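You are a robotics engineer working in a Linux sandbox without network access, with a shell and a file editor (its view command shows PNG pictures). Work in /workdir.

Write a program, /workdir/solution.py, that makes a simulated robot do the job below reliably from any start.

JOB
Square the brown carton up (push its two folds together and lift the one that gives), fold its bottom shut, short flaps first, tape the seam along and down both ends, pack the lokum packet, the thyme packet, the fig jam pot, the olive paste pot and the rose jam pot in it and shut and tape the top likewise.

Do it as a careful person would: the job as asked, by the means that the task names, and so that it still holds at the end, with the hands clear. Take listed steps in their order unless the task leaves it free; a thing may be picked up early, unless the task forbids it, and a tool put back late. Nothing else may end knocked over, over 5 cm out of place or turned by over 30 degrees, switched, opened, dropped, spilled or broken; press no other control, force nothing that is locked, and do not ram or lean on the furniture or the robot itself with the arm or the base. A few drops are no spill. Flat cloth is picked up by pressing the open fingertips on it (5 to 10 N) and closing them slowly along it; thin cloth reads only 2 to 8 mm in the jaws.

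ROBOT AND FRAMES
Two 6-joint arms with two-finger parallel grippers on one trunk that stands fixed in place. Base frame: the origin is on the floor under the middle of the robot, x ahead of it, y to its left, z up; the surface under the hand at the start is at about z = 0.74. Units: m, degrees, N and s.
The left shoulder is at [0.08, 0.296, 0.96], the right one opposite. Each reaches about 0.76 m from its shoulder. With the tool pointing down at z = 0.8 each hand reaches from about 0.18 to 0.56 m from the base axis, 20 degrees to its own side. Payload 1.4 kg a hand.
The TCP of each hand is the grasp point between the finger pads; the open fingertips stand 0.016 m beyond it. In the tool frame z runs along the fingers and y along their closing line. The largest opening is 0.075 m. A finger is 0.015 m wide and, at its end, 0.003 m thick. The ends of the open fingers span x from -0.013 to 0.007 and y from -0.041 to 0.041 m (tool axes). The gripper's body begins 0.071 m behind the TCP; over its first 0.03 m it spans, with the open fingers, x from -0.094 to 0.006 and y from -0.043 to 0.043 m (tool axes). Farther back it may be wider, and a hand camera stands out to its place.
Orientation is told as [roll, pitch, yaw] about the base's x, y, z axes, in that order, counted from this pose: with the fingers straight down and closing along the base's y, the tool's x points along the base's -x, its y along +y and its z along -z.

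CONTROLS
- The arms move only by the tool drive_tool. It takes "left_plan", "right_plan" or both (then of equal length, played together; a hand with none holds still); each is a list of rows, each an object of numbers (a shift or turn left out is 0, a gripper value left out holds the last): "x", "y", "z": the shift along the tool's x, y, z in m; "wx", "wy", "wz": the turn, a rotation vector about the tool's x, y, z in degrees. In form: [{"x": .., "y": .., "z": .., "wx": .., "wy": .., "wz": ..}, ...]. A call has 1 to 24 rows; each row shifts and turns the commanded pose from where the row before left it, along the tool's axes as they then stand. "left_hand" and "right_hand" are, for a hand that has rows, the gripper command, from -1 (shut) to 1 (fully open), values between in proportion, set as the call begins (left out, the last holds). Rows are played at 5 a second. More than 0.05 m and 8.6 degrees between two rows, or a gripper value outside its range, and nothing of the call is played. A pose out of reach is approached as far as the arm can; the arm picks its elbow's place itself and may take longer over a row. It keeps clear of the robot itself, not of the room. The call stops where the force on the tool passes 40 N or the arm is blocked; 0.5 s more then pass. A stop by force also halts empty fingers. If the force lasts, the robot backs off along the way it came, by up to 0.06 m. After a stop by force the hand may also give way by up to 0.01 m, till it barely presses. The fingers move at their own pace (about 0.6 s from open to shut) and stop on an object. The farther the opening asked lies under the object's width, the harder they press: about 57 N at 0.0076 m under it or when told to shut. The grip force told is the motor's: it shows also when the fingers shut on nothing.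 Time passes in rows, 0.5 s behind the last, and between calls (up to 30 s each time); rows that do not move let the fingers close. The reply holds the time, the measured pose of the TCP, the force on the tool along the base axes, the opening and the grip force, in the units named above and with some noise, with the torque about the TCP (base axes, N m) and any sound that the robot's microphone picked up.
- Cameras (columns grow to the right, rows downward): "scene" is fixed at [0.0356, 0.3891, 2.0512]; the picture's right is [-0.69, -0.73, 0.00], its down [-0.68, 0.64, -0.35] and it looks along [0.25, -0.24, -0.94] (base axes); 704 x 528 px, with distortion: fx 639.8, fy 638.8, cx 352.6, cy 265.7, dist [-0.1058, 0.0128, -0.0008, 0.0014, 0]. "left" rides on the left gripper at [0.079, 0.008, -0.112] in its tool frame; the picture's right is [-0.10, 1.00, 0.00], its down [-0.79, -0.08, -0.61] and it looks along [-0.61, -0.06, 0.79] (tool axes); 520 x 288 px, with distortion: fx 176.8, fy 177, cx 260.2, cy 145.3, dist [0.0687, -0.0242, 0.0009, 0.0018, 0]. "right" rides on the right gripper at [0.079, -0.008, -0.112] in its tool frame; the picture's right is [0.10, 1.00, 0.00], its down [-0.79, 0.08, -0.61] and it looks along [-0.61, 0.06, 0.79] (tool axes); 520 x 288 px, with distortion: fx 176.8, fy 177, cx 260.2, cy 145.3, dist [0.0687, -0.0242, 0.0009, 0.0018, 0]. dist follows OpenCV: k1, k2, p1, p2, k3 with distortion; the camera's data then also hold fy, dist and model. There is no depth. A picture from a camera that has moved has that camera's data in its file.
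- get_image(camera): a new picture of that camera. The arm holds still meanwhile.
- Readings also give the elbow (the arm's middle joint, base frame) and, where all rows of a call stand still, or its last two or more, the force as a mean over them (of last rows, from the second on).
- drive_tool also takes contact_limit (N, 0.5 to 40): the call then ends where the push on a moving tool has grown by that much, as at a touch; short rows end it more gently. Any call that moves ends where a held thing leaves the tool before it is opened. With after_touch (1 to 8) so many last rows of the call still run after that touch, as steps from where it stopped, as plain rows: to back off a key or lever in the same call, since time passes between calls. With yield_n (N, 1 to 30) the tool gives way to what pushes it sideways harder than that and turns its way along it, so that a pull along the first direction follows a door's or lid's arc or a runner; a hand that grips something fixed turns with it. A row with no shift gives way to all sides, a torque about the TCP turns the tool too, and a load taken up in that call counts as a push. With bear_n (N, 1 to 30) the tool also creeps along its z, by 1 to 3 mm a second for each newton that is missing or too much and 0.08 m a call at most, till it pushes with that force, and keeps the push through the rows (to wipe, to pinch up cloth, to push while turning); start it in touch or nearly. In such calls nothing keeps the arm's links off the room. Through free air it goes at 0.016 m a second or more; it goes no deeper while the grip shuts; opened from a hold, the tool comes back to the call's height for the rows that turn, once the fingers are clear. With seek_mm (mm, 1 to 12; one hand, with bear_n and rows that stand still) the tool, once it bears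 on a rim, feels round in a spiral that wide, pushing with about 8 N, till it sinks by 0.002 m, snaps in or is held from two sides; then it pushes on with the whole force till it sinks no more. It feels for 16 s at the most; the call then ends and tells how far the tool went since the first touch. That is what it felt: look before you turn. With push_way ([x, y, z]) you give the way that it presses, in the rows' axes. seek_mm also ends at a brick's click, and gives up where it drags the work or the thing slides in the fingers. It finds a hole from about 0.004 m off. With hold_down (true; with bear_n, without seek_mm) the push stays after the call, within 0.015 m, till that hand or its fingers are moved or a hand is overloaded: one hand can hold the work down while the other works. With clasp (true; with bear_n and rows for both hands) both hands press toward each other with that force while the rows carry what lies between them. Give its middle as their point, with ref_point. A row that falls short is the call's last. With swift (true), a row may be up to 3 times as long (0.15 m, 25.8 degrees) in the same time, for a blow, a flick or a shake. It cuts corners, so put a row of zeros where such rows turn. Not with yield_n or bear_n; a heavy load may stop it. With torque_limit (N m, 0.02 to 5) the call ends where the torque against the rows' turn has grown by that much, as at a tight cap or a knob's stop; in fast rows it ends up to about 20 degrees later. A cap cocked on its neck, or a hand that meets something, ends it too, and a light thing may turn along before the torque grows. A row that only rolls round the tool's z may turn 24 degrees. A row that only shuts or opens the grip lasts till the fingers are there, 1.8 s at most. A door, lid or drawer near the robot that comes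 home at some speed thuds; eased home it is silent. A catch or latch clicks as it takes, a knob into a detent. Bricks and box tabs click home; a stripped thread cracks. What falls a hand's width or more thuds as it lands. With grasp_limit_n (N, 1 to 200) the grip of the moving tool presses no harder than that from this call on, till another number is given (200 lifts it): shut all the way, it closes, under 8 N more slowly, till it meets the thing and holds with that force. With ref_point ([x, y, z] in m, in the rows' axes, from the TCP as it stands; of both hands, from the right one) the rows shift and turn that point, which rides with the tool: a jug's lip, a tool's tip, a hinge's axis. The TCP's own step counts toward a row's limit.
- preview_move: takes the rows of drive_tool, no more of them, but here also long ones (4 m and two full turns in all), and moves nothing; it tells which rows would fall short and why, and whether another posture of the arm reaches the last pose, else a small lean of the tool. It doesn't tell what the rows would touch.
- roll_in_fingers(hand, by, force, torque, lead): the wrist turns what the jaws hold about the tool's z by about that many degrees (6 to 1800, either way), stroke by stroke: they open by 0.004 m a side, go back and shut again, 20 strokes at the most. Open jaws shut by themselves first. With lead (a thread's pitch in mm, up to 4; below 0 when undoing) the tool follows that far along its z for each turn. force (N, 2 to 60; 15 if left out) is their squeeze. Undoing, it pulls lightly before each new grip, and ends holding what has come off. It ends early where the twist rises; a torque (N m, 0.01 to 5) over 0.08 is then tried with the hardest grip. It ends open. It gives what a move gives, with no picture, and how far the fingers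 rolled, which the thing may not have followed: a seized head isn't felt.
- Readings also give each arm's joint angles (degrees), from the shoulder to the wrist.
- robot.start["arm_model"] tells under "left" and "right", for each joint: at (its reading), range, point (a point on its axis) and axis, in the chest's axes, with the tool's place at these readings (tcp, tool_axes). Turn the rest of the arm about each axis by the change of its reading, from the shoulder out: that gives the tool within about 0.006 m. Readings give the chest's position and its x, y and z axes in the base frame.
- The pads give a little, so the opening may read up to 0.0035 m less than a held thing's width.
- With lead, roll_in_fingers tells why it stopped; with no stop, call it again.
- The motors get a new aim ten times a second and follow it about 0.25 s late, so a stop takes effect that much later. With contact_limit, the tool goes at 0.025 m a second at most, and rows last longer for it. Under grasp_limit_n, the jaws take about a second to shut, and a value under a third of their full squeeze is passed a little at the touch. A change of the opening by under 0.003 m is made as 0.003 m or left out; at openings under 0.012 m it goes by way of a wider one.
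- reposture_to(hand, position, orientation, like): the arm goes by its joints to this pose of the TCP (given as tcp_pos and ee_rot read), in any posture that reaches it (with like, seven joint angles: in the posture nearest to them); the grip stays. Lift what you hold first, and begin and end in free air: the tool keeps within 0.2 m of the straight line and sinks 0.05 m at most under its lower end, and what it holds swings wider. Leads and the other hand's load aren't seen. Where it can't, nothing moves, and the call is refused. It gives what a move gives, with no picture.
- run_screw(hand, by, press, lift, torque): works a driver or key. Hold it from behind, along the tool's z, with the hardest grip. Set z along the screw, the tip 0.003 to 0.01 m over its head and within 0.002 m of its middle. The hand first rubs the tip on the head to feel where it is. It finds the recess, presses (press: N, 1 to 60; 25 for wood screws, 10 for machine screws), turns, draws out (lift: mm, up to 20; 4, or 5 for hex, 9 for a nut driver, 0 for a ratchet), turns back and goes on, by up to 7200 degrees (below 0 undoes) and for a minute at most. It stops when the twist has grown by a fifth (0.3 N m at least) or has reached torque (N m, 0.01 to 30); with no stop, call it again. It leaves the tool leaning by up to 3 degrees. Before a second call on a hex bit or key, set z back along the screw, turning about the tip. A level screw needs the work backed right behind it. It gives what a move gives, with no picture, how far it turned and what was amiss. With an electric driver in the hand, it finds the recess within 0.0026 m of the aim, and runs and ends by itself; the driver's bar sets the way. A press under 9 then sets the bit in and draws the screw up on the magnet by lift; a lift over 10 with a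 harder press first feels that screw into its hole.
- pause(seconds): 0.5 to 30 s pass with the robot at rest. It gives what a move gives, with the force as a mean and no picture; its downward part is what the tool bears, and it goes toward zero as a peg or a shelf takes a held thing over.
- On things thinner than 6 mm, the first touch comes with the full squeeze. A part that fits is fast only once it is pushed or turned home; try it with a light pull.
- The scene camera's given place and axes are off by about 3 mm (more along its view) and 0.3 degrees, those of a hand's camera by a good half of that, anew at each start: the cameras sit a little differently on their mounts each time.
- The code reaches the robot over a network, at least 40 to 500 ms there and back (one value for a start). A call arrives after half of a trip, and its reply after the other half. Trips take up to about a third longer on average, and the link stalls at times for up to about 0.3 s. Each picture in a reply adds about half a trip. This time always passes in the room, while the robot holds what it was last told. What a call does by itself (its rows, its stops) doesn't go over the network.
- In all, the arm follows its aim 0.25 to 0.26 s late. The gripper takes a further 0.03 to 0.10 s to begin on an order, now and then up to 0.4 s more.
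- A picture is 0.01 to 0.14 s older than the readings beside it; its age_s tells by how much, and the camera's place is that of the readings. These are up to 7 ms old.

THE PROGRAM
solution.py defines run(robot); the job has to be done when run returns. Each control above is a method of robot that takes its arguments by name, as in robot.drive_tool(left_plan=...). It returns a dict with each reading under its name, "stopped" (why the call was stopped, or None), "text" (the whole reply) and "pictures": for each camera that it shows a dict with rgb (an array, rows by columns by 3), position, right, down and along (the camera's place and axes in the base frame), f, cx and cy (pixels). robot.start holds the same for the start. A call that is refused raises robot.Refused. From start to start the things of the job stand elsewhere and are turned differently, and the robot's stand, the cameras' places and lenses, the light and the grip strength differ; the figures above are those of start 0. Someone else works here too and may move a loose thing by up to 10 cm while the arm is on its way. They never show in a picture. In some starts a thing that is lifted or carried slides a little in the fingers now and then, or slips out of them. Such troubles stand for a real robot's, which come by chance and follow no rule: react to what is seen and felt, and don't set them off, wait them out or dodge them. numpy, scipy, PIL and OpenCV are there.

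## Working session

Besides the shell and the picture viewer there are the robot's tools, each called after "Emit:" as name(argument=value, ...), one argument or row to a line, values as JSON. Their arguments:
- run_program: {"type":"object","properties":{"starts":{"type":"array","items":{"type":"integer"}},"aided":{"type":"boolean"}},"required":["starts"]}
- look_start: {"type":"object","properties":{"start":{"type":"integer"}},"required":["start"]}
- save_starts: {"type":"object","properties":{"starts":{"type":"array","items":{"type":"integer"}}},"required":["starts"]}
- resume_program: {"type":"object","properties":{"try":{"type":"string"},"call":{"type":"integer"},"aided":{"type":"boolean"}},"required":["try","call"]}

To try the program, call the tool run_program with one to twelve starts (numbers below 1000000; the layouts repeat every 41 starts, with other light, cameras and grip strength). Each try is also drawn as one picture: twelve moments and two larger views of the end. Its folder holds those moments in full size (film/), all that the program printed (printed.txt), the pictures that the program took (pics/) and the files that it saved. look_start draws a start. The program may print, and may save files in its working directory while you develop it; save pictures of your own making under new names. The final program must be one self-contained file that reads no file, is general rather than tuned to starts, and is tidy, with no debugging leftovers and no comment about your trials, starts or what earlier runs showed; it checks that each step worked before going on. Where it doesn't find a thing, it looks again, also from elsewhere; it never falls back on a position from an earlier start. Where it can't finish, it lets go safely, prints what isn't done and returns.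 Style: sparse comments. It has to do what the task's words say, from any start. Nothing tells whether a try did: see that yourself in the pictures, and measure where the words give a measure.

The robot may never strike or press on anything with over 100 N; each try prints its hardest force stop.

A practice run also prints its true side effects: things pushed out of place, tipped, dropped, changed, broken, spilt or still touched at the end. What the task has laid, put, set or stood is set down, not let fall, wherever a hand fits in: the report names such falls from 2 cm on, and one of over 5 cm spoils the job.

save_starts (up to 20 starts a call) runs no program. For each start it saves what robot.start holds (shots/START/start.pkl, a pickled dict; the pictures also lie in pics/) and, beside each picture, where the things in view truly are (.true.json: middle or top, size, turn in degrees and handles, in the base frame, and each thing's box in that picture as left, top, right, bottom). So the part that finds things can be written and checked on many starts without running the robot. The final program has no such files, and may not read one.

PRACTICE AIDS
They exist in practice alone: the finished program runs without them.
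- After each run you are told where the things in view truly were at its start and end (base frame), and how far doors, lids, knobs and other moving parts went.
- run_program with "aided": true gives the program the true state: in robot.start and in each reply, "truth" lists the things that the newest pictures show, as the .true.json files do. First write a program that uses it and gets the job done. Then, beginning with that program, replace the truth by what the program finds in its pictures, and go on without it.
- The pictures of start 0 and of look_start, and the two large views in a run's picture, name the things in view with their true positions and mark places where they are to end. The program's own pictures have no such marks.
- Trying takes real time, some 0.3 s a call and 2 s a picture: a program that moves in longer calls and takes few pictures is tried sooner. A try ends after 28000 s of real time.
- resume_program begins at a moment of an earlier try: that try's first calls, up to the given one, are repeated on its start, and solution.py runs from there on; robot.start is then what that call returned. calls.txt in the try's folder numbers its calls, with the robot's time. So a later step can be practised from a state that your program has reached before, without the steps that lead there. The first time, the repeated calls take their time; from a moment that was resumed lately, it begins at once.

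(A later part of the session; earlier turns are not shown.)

```bash
cd /workdir && cat sight.py eyes.py
```

```text
from plan import *

# ---------------------------------------------------------------- pictures

CORNERS = np.array([[a, b, c] for a in (-1, 1) for b in (-1, 1) for c in (-1, 1)], float)


def tones(rgb):
    """Brightness, redness and yellowness."""
    r, g, b = np.moveaxis(np.log(rgb + np.float32(3)), -1, 0)
    return np.stack([(r + g + b) / 3, r - b, g - (r + b) / 2], -1)


def over(x, level, soft):
    return np.clip(0.5 + (x - level) / (2 * soft), 0, 1)


def under(x, level, soft):
    return 1 - over(x, level, soft)


def card_colour(light, red, yellow):
    doubt = np.maximum(over(red, 0.4, 0.1), under(light, -1.1, 0.2))
    return 0.5 * doubt + (1 - doubt) * over(red, -0.2, 0.06) * over(yellow, 0.035, 0.025) * under(yellow, 0.22, 0.04)


# Each takes brightness, redness and yellowness, counted from those of the table.
COLOURS = {
    'card': card_colour,
    'wood': lambda light, red, yellow: over(red, -0.3, 0.06) * under(red, 0.22, 0.06) * under(abs(yellow), 0.04, 0.02),
    'pale': lambda light, red, yellow: over(light, 0.3, 0.15) * under(red, -0.2, 0.06) * under(abs(yellow - 0.04), 0.08, 0.03),
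    'white': lambda light, red, yellow: over(light, 0.66, 0.12) * under(red, -0.35, 0.05) * under(abs(yellow - 0.015), 0.04, 0.02),
    'purple': lambda light, red, yellow: under(yellow, -0.22, 0.12) * under(red, -0.25, 0.15),
    'yellow': lambda light, red, yellow: over(yellow - 0.3 * red, 0.15, 0.04) * over(red, 0.1, 0.2),
    'green': lambda light, red, yellow: over(yellow, 0.17, 0.08) * under(red - yellow, -0.5, 0.1),
    'amber': lambda light, red, yellow: over(yellow, 0.11, 0.04) * under(yellow - 0.3 * red, 0.15, 0.03) * over(red, 0.02, 0.1),
    'pink': lambda light, red, yellow: under(yellow, -0.12, 0.06) * over(red, -0.2, 0.1),
    'red': lambda light, red, yellow: under(yellow, -0.18, 0.1) * over(red, 0.1, 0.15),
    'orange': lambda light, red, yellow: over(red, 0.25, 0.1) * over(yellow, -0.12, 0.1),
}


def lookup(image, uv, outside=0):
    flat = np.float32(uv).reshape(-1, uv.shape[-2], 2)
    out = cv2.remap(image, flat, None, cv2.INTER_LINEAR, borderValue=[outside] * 4)
    return out.reshape(uv.shape[:-1] + image.shape[2:])


class View:
    """A picture with its camera's true pose; `free` is 0 where the robot hides the room."""

    def __init__(self, camera, picture, pose, balls, wood):
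        self.camera, self.pose, self.rgb, self.wood = camera, pose, picture['rgb'], wood
        self.f = V(picture['f'], picture.get('fy', picture['f']))
        self.centre = V(picture['cx'], picture['cy'])
        self.lens = np.array(picture.get('dist', np.zeros(5)), float)
        self.matrix = np.array([[self.f[0], 0, self.centre[0]], [0, self.f[1], self.centre[1]], [0, 0, 1]])
        self.tone = tones(cv2.GaussianBlur(self.rgb.astype(np.float32), (0, 0), 0.7))
        robot = np.zeros(self.rgb.shape[:2], np.uint8)
        for ball in balls:
            ray = ball[:3] - pose.p
            if np.linalg.norm(ray) > 1.5 * ball[3] + 0.012 and ray @ pose.R[:, 2] > 0.02:
                across = axes(ray, x=V(0.36, 0.48, 0.8))[:, :2] * (1.15 * ball[3] + 0.006 + 0.012 * np.linalg.norm(ray))
                rim = self.project(ball[:3] + np.array([across @ V(cosd(a), sind(a)) for a in range(0, 360, 30)]), True)
                cv2.fillConvexPoly(robot, np.int32(rim), 1)
        grey = ndi.binary_opening(cv2.GaussianBlur(self.tone[..., 1], (0, 0), 1) < 0.3) | (self.tone[..., 0] < 2.6)
        self.free = np.float32(~ndi.binary_dilation((robot > 0) & grey, iterations=3))
        self.free[[0, 1, -2, -1]] = self.free[:, [0, 1, -2, -1]] = 0
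        self.kept = {}

    def project(self, points, clamp=False):
        local = (points - self.pose.p) @ self.pose.R
        xy = local[..., :2] / np.maximum(local[..., 2:], 1e-3)
        r2 = (xy ** 2).sum(-1, keepdims=True)
        k1, k2, p1, p2, k3 = self.lens
        near = np.minimum(r2, 3.0)
        bent = xy * (1 + near * (k1 + near * (k2 + near * k3)))
        bent = bent + (r2 < 3) * (2 * xy * (xy @ V(p2, p1))[..., None] + near * V(p2, p1))
        uv = np.clip(bent * self.f + self.centre, -4000, 4000)
        return uv if clamp else np.where(local[..., 2:] > 0.02, uv, -99)

    def rays(self, uv):
        flat = cv2.undistortPointsIter(np.float64(uv).reshape(-1, 1, 2), self.matrix, self.lens, None, None, (3, 30, 1e-9))
        local = np.column_stack([flat.reshape(-1, 2), np.ones(len(flat))])
        return local / np.linalg.norm(local, axis=1, keepdims=True)

    def vote(self, kind):
        """From -1 to 1: whether each pixel has the colour of that kind of thing."""
        if kind not in self.kept:
            tone = self.tone - self.wood[self.camera]
            if kind in ('card', 'wood'):
                tone[..., 2] = cv2.GaussianBlur(tone[..., 2], (0, 0), 1.2)
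            self.kept[kind] = np.float32(COLOURS[kind](*np.moveaxis(tone, -1, 0)) * 2 - 1) * self.free
        return self.kept[kind]

    def slopes(self):
        if 'slopes' not in self.kept:
            grain = V(0.02, 0.025, 0.02) + V(0.3, 0.6, 0.6) * np.exp(-self.tone[..., :1])
            self.kept['slopes'] = [np.float32(cv2.Sobel(self.tone, -1, *d, scale=1 / 8) / grain) for d in ((1, 0), (0, 1))]
        return self.kept['slopes']

    def contrast(self, uv, normal, offsets):
        """How strong an edge of that normal is, at each offset from each place: 0 to 1."""
        along = normal[:, ::-1] * V(-1, 1)
        grid = (uv[:, None, None] + offsets[:, None, None] * normal[:, None, None]
                + np.linspace(-3.5, 3.5, 5)[:, None] * along[:, None, None]).reshape(len(uv), -1, 2)
        across, down = (lookup(s, grid).reshape(len(uv), -1, 5, 3).mean(2) for s in self.slopes())
        power = ((across * normal[:, :1, None] + down * normal[:, 1:, None]) ** 2).sum(-1)
        aside = ((across * along[:, :1, None] + down * along[:, 1:, None]) ** 2).sum(-1)
        free = lookup(self.free, uv[:, None] + offsets[:, None] * normal[:, None])
        return np.sqrt(power) * free * power / (power + 3 * aside + 1e-6)


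# ---------------------------------------------------------------- fitting models of boxes to edges

class Boxes:
    def __init__(self, boxes):
        boxes = list(boxes)
        self.p = np.array([pose.p for pose, _ in boxes])
        self.R = np.array([pose.R for pose, _ in boxes])
        self.half = np.array([half for _, half in boxes])

    def place(self, index, local):
        return self.p[index] + np.einsum('nij,nj->ni', self.R[index], local * self.half[index])

    def corners(self):
        return self.p[:, None] + np.einsum('bij,bcj->bci', self.R, CORNERS * self.half[:, None])

    def hide(self, eye, points):
        start = np.einsum('bi,bij->bj', eye - self.p, self.R)
        way = np.einsum('ni,bij->nbj', points - eye, self.R) + 1e-12
        reach = np.abs((self.half - 0.0003) / way)
        enter, leave = (-start / way - reach).max(2), (-start / way + reach).min(2)
        return ((enter < leave) & (enter < 0.998) & (leave > 0)).any(1)

    def outline(self, view, step=0.009):
        """Points on the boxes' contours that the view shows: box, place in it, and the edge's axis."""
        facing = np.einsum('bi,bij->bj', view.pose.p - self.p, self.R) / self.half
        found = []
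        for b, half in enumerate(self.half):
            for axis in np.flatnonzero(half > step / 2):
                i, j = (axis + 1) % 3, (axis + 2) % 3
                count = int(2 * half[axis] / step)
                for s, t in ((-1, -1), (-1, 1), (1, -1), (1, 1)):
                    if (s * facing[b, i] > 1) != (t * facing[b, j] > 1):
                        part = np.empty((count, 5))
                        part[:, [i, j, 3, 4]] = s, t, b, axis
                        part[:, axis] = (2 * np.arange(count) + 1) / count - 1
                        found.append(part)
        found = np.vstack(found)
        index, local, axis = found[:, 3].astype(int), found[:, :3], found[:, 4].astype(int)
        points = self.place(index, local)
        uv = view.project(points)
        along = view.project(points + 0.002 * self.R[index, :, axis]) - uv
        size = np.linalg.norm(along, axis=1)
        keep = (lookup(view.free, uv[None])[0] > 0.99) & (size > 0.2) & (size < 20)
        keep[keep] = ~self.hide(view.pose.p, points[keep])
        return index[keep], local[keep], uv[keep], along[keep, ::-1] * V(-1, 1) / size[keep, None]


def edge_terms(view, model, blur):
    """Contour points, how each one's shift shows in the picture, how far off an edge is seen, and the trust in that."""
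    index, local, uv, normal = model.outline(view)
    if len(uv) < 5:
        return None
    pixels = max(0.8, blur * view.f[0] / np.linalg.norm(model.p.mean(0) - view.pose.p))
    offsets = np.arange(-2.5 * pixels - 1.5, 2.5 * pixels + 1.6, 0.5)
    strength = view.contrast(uv, normal, offsets)
    before, here, after = strength[:, :-2], strength[:, 1:-1], strength[:, 2:]
    peak = (here > before) & (here >= after)
    place = offsets[1:-1] + 0.25 * (before - after) / np.minimum(before + after - 2 * here, -1e-6) * peak
    weight = peak * here ** 2.5 / (here ** 2 + 1) * np.exp(-0.5 * (place / pixels) ** 2)
    total = weight.sum(1)
    trust = total / (total + 0.3)
    scale = np.sqrt(trust) / (2 * pixels)
    points = model.place(index, local)
    slope = np.column_stack([((view.project(points + 1e-4 * e) - uv) * normal).sum(1) / 1e-4 for e in np.eye(3)])
    return index, local, slope * scale[:, None], (weight * place).sum(1) / (total + 1e-9) * scale, trust


def fit_edges(views, build, x, spread, blurs=(0.005, 0.004, 0.003, 0.002, 0.0015, 0.001, 0.001)):
    """Refines the parameters x of the boxes build(x). Also gives the share of their edges that was found."""
    prior, x = np.array(x, float), np.array(x, float)
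    for blur in blurs:
        model = Boxes(build(x))
        nudged = [Boxes(build(x + 0.01 * step)) for step in np.diag(spread)]
        H, pull, trusts = np.eye(len(x)), (prior - x) / spread, []
        for index, local, slope, offset, trust in filter(None, (edge_terms(view, model, blur) for view in views)):
            points = model.place(index, local)
            J = 100 * np.column_stack([((other.place(index, local) - points) * slope).sum(1) for other in nudged])
            H, pull, trusts = H + J.T @ J, pull + J.T @ offset, trusts + list(trust)
        x += spread * np.linalg.solve(H, pull) * (1.4 if blur > 0.001 else 1)
    return x, np.mean(trusts or [0])


# ---------------------------------------------------------------- fitting coloured shapes

def ring(centre, radius, *heights):
    a = np.arange(0, 360, 20)
    return np.vstack([np.column_stack([radius * cosd(a), radius * sind(a), 0 * a + z]) for z in heights]) + centre


def overlap(views, parts):
    """The votes inside the parts' outlines, and the pixels seen there. A part is a colour and its convex lumps."""
    votes = seen = 0
    for view in views:
        for kind, lumps in parts:
            hulls = [uv for uv in map(view.project, lumps) if (uv != -99).all()]
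            if not hulls:
                continue
            low = np.int32(np.maximum(np.vstack(hulls).min(0), 0))
            high = np.int32(np.minimum(np.vstack(hulls).max(0) + 2, view.free.shape[::-1]))
            if (high > low).all():
                mask = np.zeros((high - low)[::-1], np.uint8)
                for uv in hulls:
                    cv2.fillConvexPoly(mask, cv2.convexHull(np.int32(16 * (uv - low))), 1, shift=4)
                window = np.s_[low[1]:high[1], low[0]:high[0]]
                votes += cv2.sumElems(view.vote(kind)[window] * mask)[0]
                seen += cv2.sumElems(view.free[window] * mask)[0]
    return votes, seen


def climb(score, x, step, halvings=4):
    x, step = np.array(x, float), np.array(step, float)
    best = score(x)
    for _ in range(halvings + 1):
        for _ in range(15):
            before = best
            for move in np.vstack([np.diag(step), -np.diag(step)]):
                while (new := score(x + move)) > best:
                    x, best = x + move, new
            if best == before:
                break
        step = step / 2
    return x, best


CELL = 0.004
GRID = np.stack(np.meshgrid(np.arange(0.05, 1.05, CELL), np.arange(-0.95, 0.85, CELL), [0.0], indexing='ij'), -1)[:, :, 0]


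def chart(views, kind, height):
    """The votes for a colour over the table, as seen at that height."""
    points = GRID + (TABLE + height) * Z
    votes, weights = 0, 1e-4
    for view in views:
        uv, way = view.project(points), view.pose.p - points
        far = np.linalg.norm(way, axis=-1)
        weight = (np.maximum(way[..., 2], 0) / far) ** 2 * np.minimum(view.f[0] / far / 500, 1) ** 2
        votes, weights = votes + weight * lookup(view.vote(kind), uv), weights + weight * lookup(view.free, uv)
    return np.float32(votes / (weights + 0.01))


def search(layers, yaws, allowed=1):
    """Where flat patterns fit their charts best. A layer is a chart and a function from x, y to weights."""
    x, y = np.meshgrid(*[np.arange(-62, 63) * CELL] * 2, indexing='ij')
    best = (-np.inf,)
    for yaw in yaws:
        total = 0
        for votes, pattern in layers:
            kernel = np.float32(pattern(x * cosd(yaw) + y * sind(yaw), y * cosd(yaw) - x * sind(yaw)))
            total = total + cv2.filter2D(votes, -1, kernel / np.abs(kernel).sum(), borderType=cv2.BORDER_CONSTANT)
        total = np.where(allowed, total / len(layers), -2)
        cell = np.unravel_index(total.argmax(), total.shape)
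        best = max(best, (total[cell], *GRID[cell][:2], yaw))
    return V(*best[1:]), best[0]


def patch(x, y, half_x, half_y, rim=0.0):
    """1 inside a rectangle, and as much in all below 0 on a rim round it."""
    inside = (abs(x) < half_x) & (abs(y) < half_y)
    around = (abs(x) < half_x + rim) & (abs(y) < half_y + rim) & ~inside
    return inside / inside.sum() - around / max(around.sum(), 1)


def spot(x, y, radius, rim):
    inside, around = np.hypot(x, y) < radius, abs(np.hypot(x, y) - radius - rim / 2) < rim / 2
    return inside / inside.sum() - around / around.sum()
from sight import *

# ---------------------------------------------------------------- the cameras, and finding the arms' errors

SCENE_SPREAD = V(0.3, 0.3, 0.3, 0.003, 0.003, 0.004)


def given_pose(picture):
    R = np.column_stack([picture['right'], picture['down'], picture['along']])
    return Pose(picture['position'], Rotation.from_matrix(R).as_matrix())


class Eyes:
    def __init__(self, rig):
        self.rig = rig
        pictures = rig.robot.start['pictures']
        self.mounts = {hand: arm.said.inv() @ given_pose(pictures[hand]) for hand, arm in rig.arms.items()}
        self.scene, self.scene_errors = given_pose(pictures['scene']), np.zeros(6)
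        self.wood = {camera: V(4.1, 0.55, -0.02) for camera in pictures}

    def mount(self, hand):
        errors = self.rig.arms[hand].errors
        return self.mounts[hand] @ Pose(errors[14:], turn(errors[11:14]))

    def place(self, camera, joints):
        if camera == 'scene':
            return self.scene @ Pose(self.scene_errors[3:], turn(self.scene_errors[:3]))
        arm = self.rig.arms[camera]
        return arm.forward(joints + arm.errors[:6]) @ self.mount(camera)

    def view(self, camera, picture=None):
        picture = picture or self.rig.robot.get_image(camera=camera)['pictures'][camera]
        arms = self.rig.arms
        joints = None if camera == 'scene' else arms[camera].joints - arms[camera].errors[:6]
        balls = np.vstack([arm_balls(arm, arm.joints, hand_balls(arm.width)) for arm in arms.values()])
        view = View(camera, picture, self.place(camera, joints), balls, self.wood)
        view.joints = joints
        return view

    def learn_wood(self, views):
        points = GRID[70:150:2, 100:350:2] + TABLE * Z
        for camera in self.wood:
            tone = np.vstack([lookup(view.tone, view.project(points)).reshape(-1, 3) for view in views if view.camera == camera])
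            tone = tone[(abs(tone[:, 1] - 0.55) < 0.17) & (abs(tone[:, 2] + 0.02) < 0.06) & (tone[:, 0] > 3.3)]
            for width in (0.04, 0.03):
                if len(tone) > 50:
                    self.wood[camera] = np.median(tone[abs(tone[:, 2] - self.wood[camera][2]) < width], axis=0)
        for view in views:
            view.kept.clear()

    def set_errors(self, x, views):
        self.rig.left.calibrate(x[:17])
        self.rig.right.calibrate(x[17:34])
        self.scene_errors = x[34:40]
        for view in views:
            view.pose = self.place(view.camera, view.joints)

    def calibrate(self, views, matches, widths, flat=None):
        """Makes the views agree on the room's features and, if given, on the flat carton's edges."""
        spread = np.r_[ARM_SPREAD, ARM_SPREAD, SCENE_SPREAD, 0.02, 0.02, 5]
        x = np.r_[self.rig.left.errors, self.rig.right.errors, self.scene_errors, np.zeros(3)]
        first, second, rays_a, rays_b = matches
        for width in widths:
            poses, moves = [view.pose for view in views], np.zeros((len(views), 6, len(x)))
            for k, step in enumerate(np.diag(spread)[:40]):
                self.set_errors(x + 0.01 * step, views)
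                for n, (view, pose) in enumerate(zip(views, poses)):
                    spin = view.pose.R @ pose.R.T
                    moves[n, :, k] = 100 * np.r_[spin[2, 1], spin[0, 2], spin[1, 0], view.pose.p - pose.p]
            self.set_errors(x, views)
            R, p = np.array([pose.R for pose in poses]), np.array([pose.p for pose in poses])
            a, b = np.einsum('nij,nj->ni', R[first], rays_a), np.einsum('nij,nj->ni', R[second], rays_b)
            t = p[second] - p[first]
            ta, tb, ab = np.cross(t, a), np.cross(t, b), np.cross(a, b)
            size = np.sqrt((ta ** 2 + tb ** 2).sum(1, keepdims=True)) + 1e-9
            miss = (ab * t).sum(1, keepdims=True) / size
            shift = ab - miss / size * (np.cross(a, ta) + np.cross(b, tb))
            on_a = np.hstack([np.cross(a, -tb - miss / size * np.cross(ta, t)), -shift]) / size
            on_b = np.hstack([np.cross(b, ta - miss / size * np.cross(tb, t)), shift]) / size
            weight = (np.linalg.norm(t, axis=1, keepdims=True) > 0.03) / (1 + (miss / width) ** 2) / max(0.008, width)
            J = [weight * (np.einsum('ni,nik->nk', on_a, moves[first]) + np.einsum('ni,nik->nk', on_b, moves[second]))]
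            want = [-(weight * miss)[:, 0]]
            if flat is not None:
                model = Boxes(flat_carton(flat + x[40:]).plates())
                for n, view in enumerate(views):
                    if terms := edge_terms(view, model, width / 3):
                        points, slope = model.place(*terms[:2]), terms[2]
                        rows = -np.hstack([np.cross(points - view.pose.p, slope), slope]) @ moves[n]
                        spin = np.radians(np.cross(points - model.p.mean(0), slope)[:, 2])
                        rows[:, 40:] = np.column_stack([slope[:, :2], spin]) * spread[40:]
                        J, want = J + [rows], want + [terms[3]]
            J, want = np.vstack(J), np.concatenate(want)
            x = x + spread * np.linalg.solve(J.T @ J + np.eye(len(x)), J.T @ want - x / spread)
            self.set_errors(x, views)
        return np.mean(np.abs(miss) < 0.006)


def match_features(views):
    sift = cv2.SIFT_create(contrastThreshold=0.015, enable_precise_upscale=True)
    found, matches = [], []
    for view in views:
        keys, marks = sift.detectAndCompute(cv2.cvtColor(view.rgb, cv2.COLOR_RGB2GRAY), np.uint8(view.free))
        found.append((view.rays([key.pt for key in keys]), np.sqrt(marks / marks.sum(1, keepdims=True))) if len(keys) > 9 else None)
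    for i, j in zip(*np.triu_indices(len(views), 1)):
        if found[i] and found[j]:
            likeness = found[i][1] @ found[j][1].T
            best, top = likeness.argmax(1), np.partition(likeness, -2, axis=1)[:, -2:]
            sure = np.flatnonzero((likeness.argmax(0)[best] == np.arange(len(best))) & (1 - top[:, 1] < 0.55 * (1 - top[:, 0])))
            if len(sure) >= 6:
                matches += [(i, j, found[i][0][k], found[j][0][best[k]]) for k in sure]
    return [np.array(column) for column in zip(*matches)]


def flat_carton(x):
    return Carton('lying', [*x, 2, 0, 0, 0, 0])


def find_flat(views):
    """x, y and yaw of the flat carton, or None."""
    x, score = search([(chart(views, 'card', 0.008), lambda u, v: patch(u, v, 0.12, 0.17, 0.02))], range(0, 180, 5))
    if score < 0.3:
        return None
    x = climb(lambda x: overlap(views, [('card', [on_table(*x) @ (CORNERS * V(0.12, 0.17, 0.004) + 0.004 * Z)])])[0], x, (0.004, 0.004, 2), 2)[0]

    def slots(x):
        lines = on_table(*x) @ np.array([[[s * u, v + 0.03, 0.01] for s in (-1, 1) for u in np.linspace(0.06, 0.11, 8)]
                                        for v in np.linspace(-0.012, 0.012, 17)])
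        depth = [np.nanmean(np.where(lookup(view.free, uv) > 0.99, lookup(view.tone, uv)[..., 0], np.nan), axis=1)
                 for view in views for uv in [view.project(lines)] if (lookup(view.free, uv) > 0.99).mean(1).min() > 0.3]
        return sum(np.median(light) - light.min() for light in depth)

    x = max(x, x - V(0, 0, 180), key=slots)
    return fit_edges(views, lambda x: flat_carton(x).plates(), x, V(0.01, 0.01, 3))[0]
```

```bash
cd /workdir && cat harness.py devjob.py dry.py lg.sh pv.py; nproc; free -g; df -h . | tail -1
```

```text
import pickle, glob, time, traceback, re, os
from steps import *
np.set_printoptions(precision=3,suppress=True,linewidth=200)
class Tap:
    """counts calls, logs stops and sounds, keeps the truth"""
    def __init__(s,r): s.r=r; s.n=0; s.start=r.start; s.Refused=r.Refused; s.truth={}; s.t=0; s.note(r.start)
    def note(s,out):
        s.t=out.get('time',s.t)
        for t in out.get('truth',[]): s.truth[t['name']]=dict(t,n=s.n)
    def __getattr__(s,k):
        if k.startswith('__'): raise AttributeError(k)
        f=getattr(s.r,k)
        def g(**a):
            try: out=f(**a)
            except s.Refused as e: log('REFUSED',k,str(e)[:200]); raise
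            s.n+=1; s.note(out)
            if out.get('stopped'): log('  STOP',out['stopped'][:130])
            ex=[l for l in out.get('text','').split('\n') if l and not l.startswith(('time','left_','right_','chest','left joints','right joints','truth','stopped','stops so','picture','scene','left:','right:'))]
            if ex and k!='get_image': log('  TXT',' | '.join(ex)[:200])
            return out
        return g
TAP=[None]
def log(*a):
    with open('log.txt','a') as f: print(f'#{TAP[0].n}',*a,file=f)
def mm(v): return np.round(np.asarray(v)*1000).astype(int).tolist()
def xyw(x): return None if x is None else '(%.0f %.0f %.1f)'%tuple(np.asarray(x)*V(1000,1000,1))
SHOTS=[]; SEES=[]; VIEWS=[]
_view=Eyes.view
def view(self,camera,picture=None):
    v=_view(self,camera,picture); tap=TAP[0]
    if tap:
        if len(VIEWS)<40: VIEWS.append(v)
        v.n=tap.n; SHOTS.append(dict(n=tap.n,camera=camera,pose=v.pose,joints=v.joints,wood=dict(self.wood),f=v.f,centre=v.centre,lens=v.lens,
            balls=np.vstack([arm_balls(a,a.joints,hand_balls(a.width)) for a in self.rig.arms.values()]),truth={k:t for k,t in tap.truth.items() if t['n']==tap.n}))
    return v
Eyes.view=view
def load_views(run,ns=None):
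    d=sorted(glob.glob(f'/workdir/runs/{run}*'))[-1]; out=[]
    S=pickle.load(open(d+'/shots.pkl','rb')); F=sorted(glob.glob(d+'/pics/*.png'),key=lambda f:int(os.path.basename(f).split('_')[0]))[-len(S):]
    for s,f in zip(S,F):
        assert s['camera'] in f,(s['n'],f)
        if ns is not None and s['n'] not in ns: continue
        rgb=cv2.imread(f)[...,::-1].copy()
        v=View(s['camera'],dict(rgb=rgb,f=s['f'][0],fy=s['f'][1],cx=s['centre'][0],cy=s['centre'][1],dist=s['lens']),s['pose'],s['balls'],s['wood']); v.joints,v.n,v.truth=s['joints'],s['n'],s['truth']; out.append(v)
    return out
def checkpoint(job,name):
    tap=job.robot; job.robot=job.rig.robot=None; reply,job.rig.reply=job.rig.reply,None; lk,job.lookouts=job.lookouts,None
    pickle.dump((job,tap.n,tap.truth),open(f'state_{name}.pkl','wb')); job.robot=job.rig.robot=tap; job.rig.reply=reply; job.lookouts=lk
    log(f'== {name} t={tap.t:.0f} cpu={time.process_time():.0f} real={time.time()-T0:.0f}')
def restore(run,name):
    return pickle.load(open(sorted(glob.glob(f'/workdir/runs/{run}*'))[-1]+f'/state_{name}.pkl','rb'))
T0=time.time()
def begin(robot,cls,resume=None):
    tap=TAP[0]=Tap(robot)
    if not resume: return cls(tap)
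    job,tap.n,tap.truth=restore(*resume); job.__class__=cls; job.robot=job.rig.robot=tap; job.rig.reply=robot.start
    job.lookouts={hand:lookouts(hand,job.eyes.mounts[hand]) for hand in SIDE}
    return job
def finish(): pickle.dump(SHOTS,open('shots.pkl','wb')); pickle.dump(SEES,open('sees.pkl','wb'))
def guarded(f):
    try: f()
    except Exception as e: log('EXC',traceback.format_exc()[-900:]); print('EXC',repr(e)[:100])
    finish()
from harness import *
import carton_old as O, inspect
def who(): return '/'.join(f.function for f in inspect.stack(0)[::-1] if f.filename.endswith(('steps.py','table.py')) and f.function[0]!='<')
def true_carton(job,pred,fresh=None):
    T={k[13:]:t for k,t in job.robot.truth.items() if k.startswith('brown carton') and (fresh is None or t['n']>=fresh)}
    c=job.old; pts={}
    for k,t in T.items():
        w=k.split()
        if not w: pts['front']=t['centre']
        elif w[-1]=='wall': pts[w[0]]=t['centre']; c.angle=180-t['now'] if w[0]=='back' else t['now']
        elif w[-1]=='flap': pts[w[0],w[1]]=t['centre']; c.flaps[w[0],w[1]]=t['now']
    if len(pts)<3: return None
    P=O.Carton(Pose(),c.angle,c.flaps).plates(); A=np.array([P[k][0].p for k in pts]); B=np.array(list(pts.values()))
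    R=Rotation.align_vectors(B-B.mean(0),A-A.mean(0))[0].as_matrix(); c.pose=Pose(B.mean(0)-R@A.mean(0),R); s=R[2,1]
    job.tilt=np.degrees(np.arccos(abs(s if abs(s)>.7 else R[2,2]))); job.lift=c.pose.p[2]
    if abs(s)<.7: return Carton('lying',[*c.pose.p[:2],pred.place[2]+wrap(heading(R[:,1])-pred.place[2]),c.angle,0,0,0,0])
    end='top' if s>0 else 'bottom'
    new=Carton('sealed' if s>0 else 'open',[*c.pose.p[:2],pred.place[2]+wrap(heading(R[:,0])+90-pred.place[2],180),180-c.angle if s>0 else c.angle,0,0,0,0])
    P=c.plates(); return new.but(**{w:c.flaps[min(O.WALLS,key=lambda o:np.linalg.norm((P[o][0].p-new.hinge(w).p)[:2])),end] for w in WALLS})
def cs(c): return '-' if c is None else f"{c.stance[0]}{xyw(c.place)} {c.angle:.0f}"+('' if c.stance=='lying' else ' '+','.join(f'{a:.0f}' for a in c.flaps.values()))
def true_place(job,name):
    t=job.robot.truth.get({'tray':'cream gift tray','tape gun':'red tape gun'}.get(name,name))
    return t and 'centre' in t and (V(*t['centre'][:2],t['yaw']),t['n'])
_choose=Worker.choose
def choose(s,hand,options,aims,width=0,space=None,**k):
    try: return _choose(s,hand,options,aims,width,space,**k)
    except Trouble:
        space=space or s.space(skip=['carton']); o=max(options,key=lambda o:s.margin(hand,aims(o),width,space)); out=[]
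        for a in aims(o):
            c=space.clearance(s.balls(hand,pose_of(a),width)); c[FINGERTIPS]=9; out.append((round(s.arms[hand].room(pose_of(a))),mm(c.min()),int(c.argmin())))
        w=min(aims(o),key=lambda a:s.arms[hand].room(pose_of(a))); msg=f'choose {o} {out} {s.arms[hand].solve(pose_of(w)).round()}'; log(msg)
        if isinstance(s,Dry): print('  ',msg)
        raise
Worker.choose=choose
class Dev(Job):
    crutch=True
    def __init__(s,robot):
        super().__init__(robot); s.old=O.Carton(Pose())
    def see(s,*cameras,loose=()):
        pred=s.carton; n0=s.robot.n+1; views=s.views(*cameras); true=true_carton(s,pred,n0)
        s.carton=fit_carton(views,pred,loose); SEES.append(dict(ns=[v.n for v in views],pred=(pred.stance,pred.state),true=true and (true.stance,true.state),loose=loose,who=who()))
        if true is None: return log('see',who().split('/')[-1],cs(s.carton),'no truth')
        d=s.carton.state-true.state; bad=np.hypot(*d[:2])>.012 or (abs(d[2:])>V(4,7,10,14,10,14)).any() or true.stance!=pred.stance
        log('see',who().split('/')[-1],cs(true),'err',mm(d[:2]),d[2:4].round(),'BAD '+cs(s.carton) if bad else '',f'tilt {s.tilt:.0f}' if s.tilt>3 else '')
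        if bad and s.crutch:
            s.carton=true
    def locate(s,name,hand,*a):
        super().locate(name,hand,*a); t=true_place(s,name)
        if t:
            d=s.places[name]-t[0]; d[2]=0 if 'pot' in name else wrap(d[2],360 if 'gun' in name else 180); bad=np.hypot(*d[:2])>.015 or abs(d[2])>8
            log('loc',name[:5],xyw(t[0]),'err',xyw(d),'BAD' if bad else '','' if t[1]>=s.robot.n-1 else 'old')
            if bad and s.crutch and t[1]>=s.robot.n-1: s.places[name]=t[0]
        else: log('loc',name[:5],xyw(s.places[name]))
    def follow(s,speed=.04,drag=0,**ways):
        if not (len(s.held['right']) and 'right' in ways): return super().follow(speed,drag,**ways)
        for a in ways['right']:
            super().follow(speed,drag,right=[a]); F=s.carton.frame.inv()
            log('roll',mm(F@a.pose@a.at)[1:],mm(F@s.right.pose@a.at),mm(F.R@s.bias['right'])[1:],(F.R@s.right.aim.force).round(1)[1:],s.rig.reply['text'].count('rip')-s.rig.reply['text'].count('grip'))
    def note(s,*w):
        w=[round(1000*float(x),1) if isinstance(x,float) else x for x in w]
        if w[0] in('put','left'):
            s.views('left'); t=s.robot.truth.get(w[1]); w+=[mm(s.carton.frame.inv()@t['centre']),t.get('tilt'),'tip',mm(s.carton.frame.inv()@s.left.pose@HOLD)] if t and 'centre' in t else []
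        elif w[0].startswith('gun'):
            s.views('scene','right'); t=s.robot.truth.get('red tape gun'); F=s.carton.frame.inv(); G=s.right.pose@TAPING_GRIP.inv()
            w+=['roller',mm(F@G@ROLLER),'off',t and mm(F.R@(t['centre']-G.p)),cs(true_carton(s,s.carton,s.robot.n-1))]
        elif w[0] in('crease','hanging'):
            s.views('scene'); w+=[cs(true_carton(s,s.carton,s.robot.n)),round(s.tilt)]
        log('note',*w)
class Dry(Job):
    def __init__(s,robot):
        super().__init__(robot)
        for a in s.arms.values(): a.calibrate(np.r_[0,.5,0,3,0,-1,np.zeros(2),.008,np.zeros(8)]); a.restart()
    def see(s,*a,**k): pass
    def locate(s,*a,**k): pass
    def pin(s): super().pin(); return True
STEPS=['look_round','clear_tray','square_up','fold_bottom','tape','turn_over','pack','fold_top','tape','put_back']
def play(robot,first=0,last=9,resume=None,cls=Dev):
    job=begin(robot,cls,resume and (resume,first-1))
    def go():
        for k in range(first,last+1):
            getattr(job,STEPS[k])()
            if k==0:
                for sh,v in zip(SHOTS,VIEWS): sh['pose']=v.pose
                log('front',mm(job.front),'rear',mm(job.rear),'flat',xyw(job.carton.place),cs(true_carton(job,job.carton)))
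            checkpoint(job,k); finish()
    guarded(go)
import sys,os; sys.path.insert(0,'/workdir'); sys.path.insert(0,'/workdir/t')
from devjob import *
import dev, lay
WIDTH=dict(stand_up=.0025,take_flap=.0025,slide_tray=.002,slide_gun=.022,take_gun=.022,pack_good=.044)
class Fake:
    class Refused(Exception): pass
    def __init__(s,st=34):
        s.start=dev.load(st); s.t=0; s.job=None; s.seen=set()
        s.cmd={h:Pose(s.start[h+'_tcp_pos'],Rotation.from_euler('xyz',s.start[h+'_ee_rot'],degrees=True).as_matrix()@DOWN) for h in SIDE}; s.w={h:.075 for h in SIDE}
    def rep(s):
        r={'stopped':None,'text':'','pictures':{},'time':s.t}
        for h in SIDE:
            q,m=solve(h,s.cmd[h]); a=s.job.arms[h]
            r[h+'_tcp_pos']=s.cmd[h].p; r[h+'_ee_rot']=Rotation.from_matrix(s.cmd[h].R@DOWN).as_euler('xyz',degrees=True)
            r[h+'_joint angles']=list(np.insert(q,2,0)); r[h+'_gripper_width']=s.w[h]; r[h+'_ft_force']=[0,0,0]
        return r
    def say(s,kind,*a):
        key=(kind,who())
        if key not in s.seen: s.seen.add(key); print('  ',kind,who(),*a)
    def drive_tool(s,**a):
        for h in SIDE:
            for r in a.get(h+'_plan',[]): s.cmd[h]=s.cmd[h]@Pose([r.get(k,0) for k in 'xyz'],turn([r.get('w'+k,0) for k in 'xyz']))
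            if h+'_hand' in a:
                s.w[h]=(a[h+'_hand']+1)*.0375
                if s.w[h]==0 and 'grasp_limit_n' in a: s.w[h]=next((WIDTH[k] for k in who().split('/')[::-1] if k in WIDTH),0)
        s.t+=.7+.2*len(a.get('left_plan') or a.get('right_plan'))
        return s.rep()
    def reposture_to(s,**a): return s.rep()
    def pause(s,seconds): s.t+=seconds; return s.rep()
_move=Rig.move
def move(g,left=None,right=None,**k):
    f=g.robot.r; job=f.job
    ways={h:(w if isinstance(w,list) else [w]) for h,w in (('left',left),('right',right)) if w is not None}
    for i in range(len(next(iter(ways.values())))):
        P={h:pose_of(ways[h][i]) if h in ways else g.arms[h].aim.pose for h in SIDE}; B={h:job.balls(h,P[h],k.get('grip',{}).get(h)) for h in SIDE}
        d=Space([(Pose((9,9,9)),V(0,0,0))],B['left']).clearance(B['right']).min()
        if d<.008: f.say('ARMS',mm(d))
        for h in ways:
            r=g.arms[h].room(P[h])
            if r<4: f.say('TIGHT'+h[0],round(r),g.arms[h].solve(P[h]).round())
            d=Space(TRUNK+job.things['leaflet']).clearance(B[h]).min()
            if d<.008: f.say('ROOM'+h[0],mm(d))
    out=_move(g,left,right,**k)
    for h in ways:
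        a=g.arms[h]; a.q=a.wanted.copy(); a.lag*=0
    return out
def setup(i):
    f=Fake(i); job=begin(f,Dry); f.job=job; l=lay.L[i]; F,goods=lay.layout(i); c=dev.truth(i).get('brown carton')
    job.front=job_front=float(np.clip(l['table'][0],.15,.32)) if l['table'][0]<.4 else l['leaflet'][0]-.42
    lf=l['leaflet'] if l['leaflet'][1]<0 else V(.68,-.17,0); gun=l['gun'] if l['gun'][1]<0 and abs(wrap(l['gun'][2]))<40 else V(job.front+.27,lf[1]-.35,10); gun[2]=wrap(gun[2])
    flat=V(*(V(*c['centre'])+rz(c['yaw'])@V(.07,0,0))[:2],wrap(c['yaw']+90)) if c else V(job.front+.2,lf[1]-.03,-100)
    job.things={'table':[TOP],'leaflet':leaflet_boxes(lf)}; job.rear=lf[0]+(lf[1]+.08)*np.tan(np.radians(lf[2]))
    job.carton=flat_carton(flat); job.places={'tape gun':gun,'tray':place_of(F),**{k:place_of(p) for k,p in goods.items()}}; job.homes={k:v.copy() for k,v in job.places.items()}
    job.ground=np.float32((GRID[...,0]>job.front)&(GRID[...,1]<max(lf[1]+.61,.3))&(GRID[...,1]>lf[1]-.62))*2-1
    job.plan_spots(); return job
if __name__=='__main__':
    Rig.move=move; os.makedirs('/tmp/dry',exist_ok=True); os.chdir('/tmp/dry'); open('log.txt','w')
    for i in sys.argv[2:]:
        job=setup(int(i)); print('layout',i,'front',mm(job.front),'rear',mm(job.rear))
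        for h in SIDE: job.park(h)
        for k in map(int,sys.argv[1]):
            t=time.time(); before=job.places['tray']
            try: getattr(job,STEPS[k])()
            except Trouble as e: print('  TROUBLE',STEPS[k],e,[f.name for f in traceback.extract_tb(e.__traceback__)][1:]); break
            if k==1 and before is not job.places['tray']: print('   tray',xyw(before),xyw(job.places['tray']))
            if time.time()-t>12: print('   slow',STEPS[k],round(time.time()-t))
        print('   time',round(job.robot.t))
#!/bin/bash
# lg.sh run [from-pattern]: compact log
for d in runs/$1*; do echo "--- $d"; sed -n "/${2:-== 0}/,\$p" $d/log.txt | grep -v -e '^    ' -e Traceback -e '^$' -e ' roll ' -e 'heard: rip$' -e 'heard: rip,' | awk '{k=$2 $3 $4 $5; if(k!=p||/BAD/)print; p=k}' | sed 's/err \[/[/; s/  */ /g; s/ File "\/workdir\// /; s/", line / /' | cut -c1-${W:-130}; done
import sys,glob,os
from dev import *
# usage: pv.py run cols scale name1 name2 ... (prefix match in pics/ or film/), crop with name:x0,y0,x1,y1
run=sorted(glob.glob('/workdir/runs/*'+sys.argv[1]+'*'))[-1] if sys.argv[1]!='-' else sorted(glob.glob('/workdir/runs/*'))[-1]
ims=[]
for n in sys.argv[4:]:
    n,_,c=n.partition(':')
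    fs=sorted(glob.glob(f'{run}/pics/{n}*.png')) if not n.startswith('f') else sorted(glob.glob(f'{run}/film/{n[1:]}*.png'))
    for f in fs:
        im=cv2.imread(f)[...,::-1]
        if 'left' in os.path.basename(f) or 'right' in os.path.basename(f): im=im[::-1,::-1]
        if c:
            x0,y0,x1,y1=map(int,c.split(',')); im=im[y0:y1,x0:x1]
        k=float(sys.argv[3])
        if k>10: k=k/im.shape[1]
        im=cv2.resize(np.ascontiguousarray(im),None,fx=k,fy=k,interpolation=cv2.INTER_CUBIC if k>1 else cv2.INTER_AREA)
        im=(255*(im/255.)**.75).astype(np.uint8)
        cv2.putText(im,os.path.basename(f)[:-4],(4,14),0,.5,(0,255,255),1)
        ims.append(im)
save('/workdir/v/a.png',sheet(ims,int(sys.argv[2])))
2
               total        used        free      shared  buff/cache   available
Mem:               3           0           3           0           0           3
Swap:              0           0           0
/dev/vda        252G  2.1G   80G   3% /
```

```bash
cd /workdir && W=260 ./lg.sh 059_start34 "== 2" | tail -30; grep -h "out of reach" runs/*/log.txt runs/*/printed.txt | cut -c1-300 | sort | uniq -c | sort -rn | head -8; tail -5 runs/059_start34/calls.txt | cut -c1-400; ls runs/059_start34
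```

```text
--- runs/059_start34
#127 == 2 t=220 cpu=22 real=228
#132 see take_flap o(407 -86 -0.7) 58 -0,1,1,0 [-3, 2] [-0. 0.] 
#142 see fold_bottom o(403 -156 0.4) 59 -2,1,1,0 [-4, 3] [-0. -0.] 
#149 note crease far o(415 -132 -1.2) 86 -3,135,-1,0 0
#154 see fold_short o(415 -130 -0.4) 87 -3,98,-1,0 [-4, 1] [0. 1.] BAD o(411 -129 -0.4) 88 -4,83,1,-1 
#158 see take_flap o(415 -130 -0.3) 87 -3,98,-1,0 [-3, 1] [-0. 1.] 
#171 note crease near o(416 -126 -0.7) 91 -4,82,-1,144 0
#176 see fold_short o(415 -131 -0.7) 87 -3,82,-1,103 [-3, 4] [0. 0.] BAD o(412 -127 -0.5) 88 -5,94,3,85 
#185 see take_flap o(415 -131 -0.7) 87 -1,82,-1,103 [-4, 3] [ 0. -0.] 
#198 see fold_longs o(424 -84 55.7) 87 -1,82,-1,102 [-5, 3] [ 0. -0.] BAD o(420 -81 55.9) 87 0,97,-8,105 
#214 note crease back [[-2.3, 1.1, -4.6], [1.5, 0.0, -4.1]] o(421 -85 56.2) 88 0,94,90,90 0
#220 see fold_longs o(421 -85 56.2) 88 0,91,90,90 [-4, 3] [-0. 0.] 
#230 TXT left hand out of reach, approached as far as the arm can: row 1 (row 1: the arm would meet the other arm; short by 0.007 m and 1.0 degrees)
#230 REFUSED reposture_to it found no way there; nothing moved
#230 EXC ^^^^^^^^^^^^^^^^^^^^^^^^^^^^^^^^^^^^^^^^^^^^^^^^^^^^^^^^^^^^^^^^^^^^^^^^^^^^^^^^^^^^^
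 core.py 347, in move
 core.py 359, in anchor
 harness.py 14, in g
Refused: it found no way there; nothing moved
      1 #67   TXT left hand out of reach, approached as far as the arm can: row 1 (row 1: the arm would meet the other arm; short by 0.002 m and 6.0 degrees)
      1 #65   TXT left hand out of reach, approached as far as the arm can: row 11 (row 11: the arm would meet the other arm; short by 0.001 m and 5.0 degrees)
      1 #317   TXT right hand out of reach, approached as far as the arm can: row 1 (row 1: the arm would meet the other arm; short by 0.006 m and 1.0 degrees)
      1 #315   TXT right hand out of reach, approached as far as the arm can: row 1 (row 1: the arm would meet the other arm; short by 0.005 m and 1.0 degrees)
      1 #313   TXT right hand out of reach, approached as far as the arm can: row 12 (row 12: the arm would meet the other arm; short by 0.005 m and 1.0 degrees)
      1 #230   TXT left hand out of reach, approached as far as the arm can: row 1 (row 1: the arm would meet the other arm; short by 0.007 m and 1.0 degrees)
      1 #206   TXT left hand out of reach, approached as far as the arm can: row 6 (row 6: the arm would meet the robot's body; short by 0.008 m and 1.0 degrees)
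      1   TXT# 310 right hand out of reach, approached as far as the arm can: row 4 (row 4: joint 6 at its end (1 is at the shoulder); short by 0.029 m and 1.0 degrees)
226 372.4 s drive_tool
227 373.4 s drive_tool
228 374.2 s drive_tool
229 375.1 s drive_tool
230 375.9 s drive_tool
calls.txt
film
film.png
log.txt
pics
printed.txt
sees.pkl
shots.pkl
solution.py
state_0.pkl
state_1.pkl
state_2.pkl
```

```bash
cd /workdir && ls runs/059_start34/film runs/059_start34/pics | tail -32 | tr '\n' ' '; python pv.py 059_start34 3 500 $(ls runs/059_start34/pics | grep png | tail -3 | sed 's/.png//') f10 f11 f12
```

```text
183_right.json 183_right.png 197_scene.json 197_scene.png 201_scene.json 201_scene.png 202_left.json 202_left.png 203_right.json 203_right.png 210_scene.json 210_scene.png 211_left.json 211_left.png 212_right.json 212_right.png 225_scene.json 225_scene.png 226_left.json 226_left.png 229_scene.json 229_scene.png 230_right.json 230_right.png 242_scene.json 242_scene.png 246_scene.json 246_scene.png 247_left.json 247_left.png 248_right.json 248_right.png 
```

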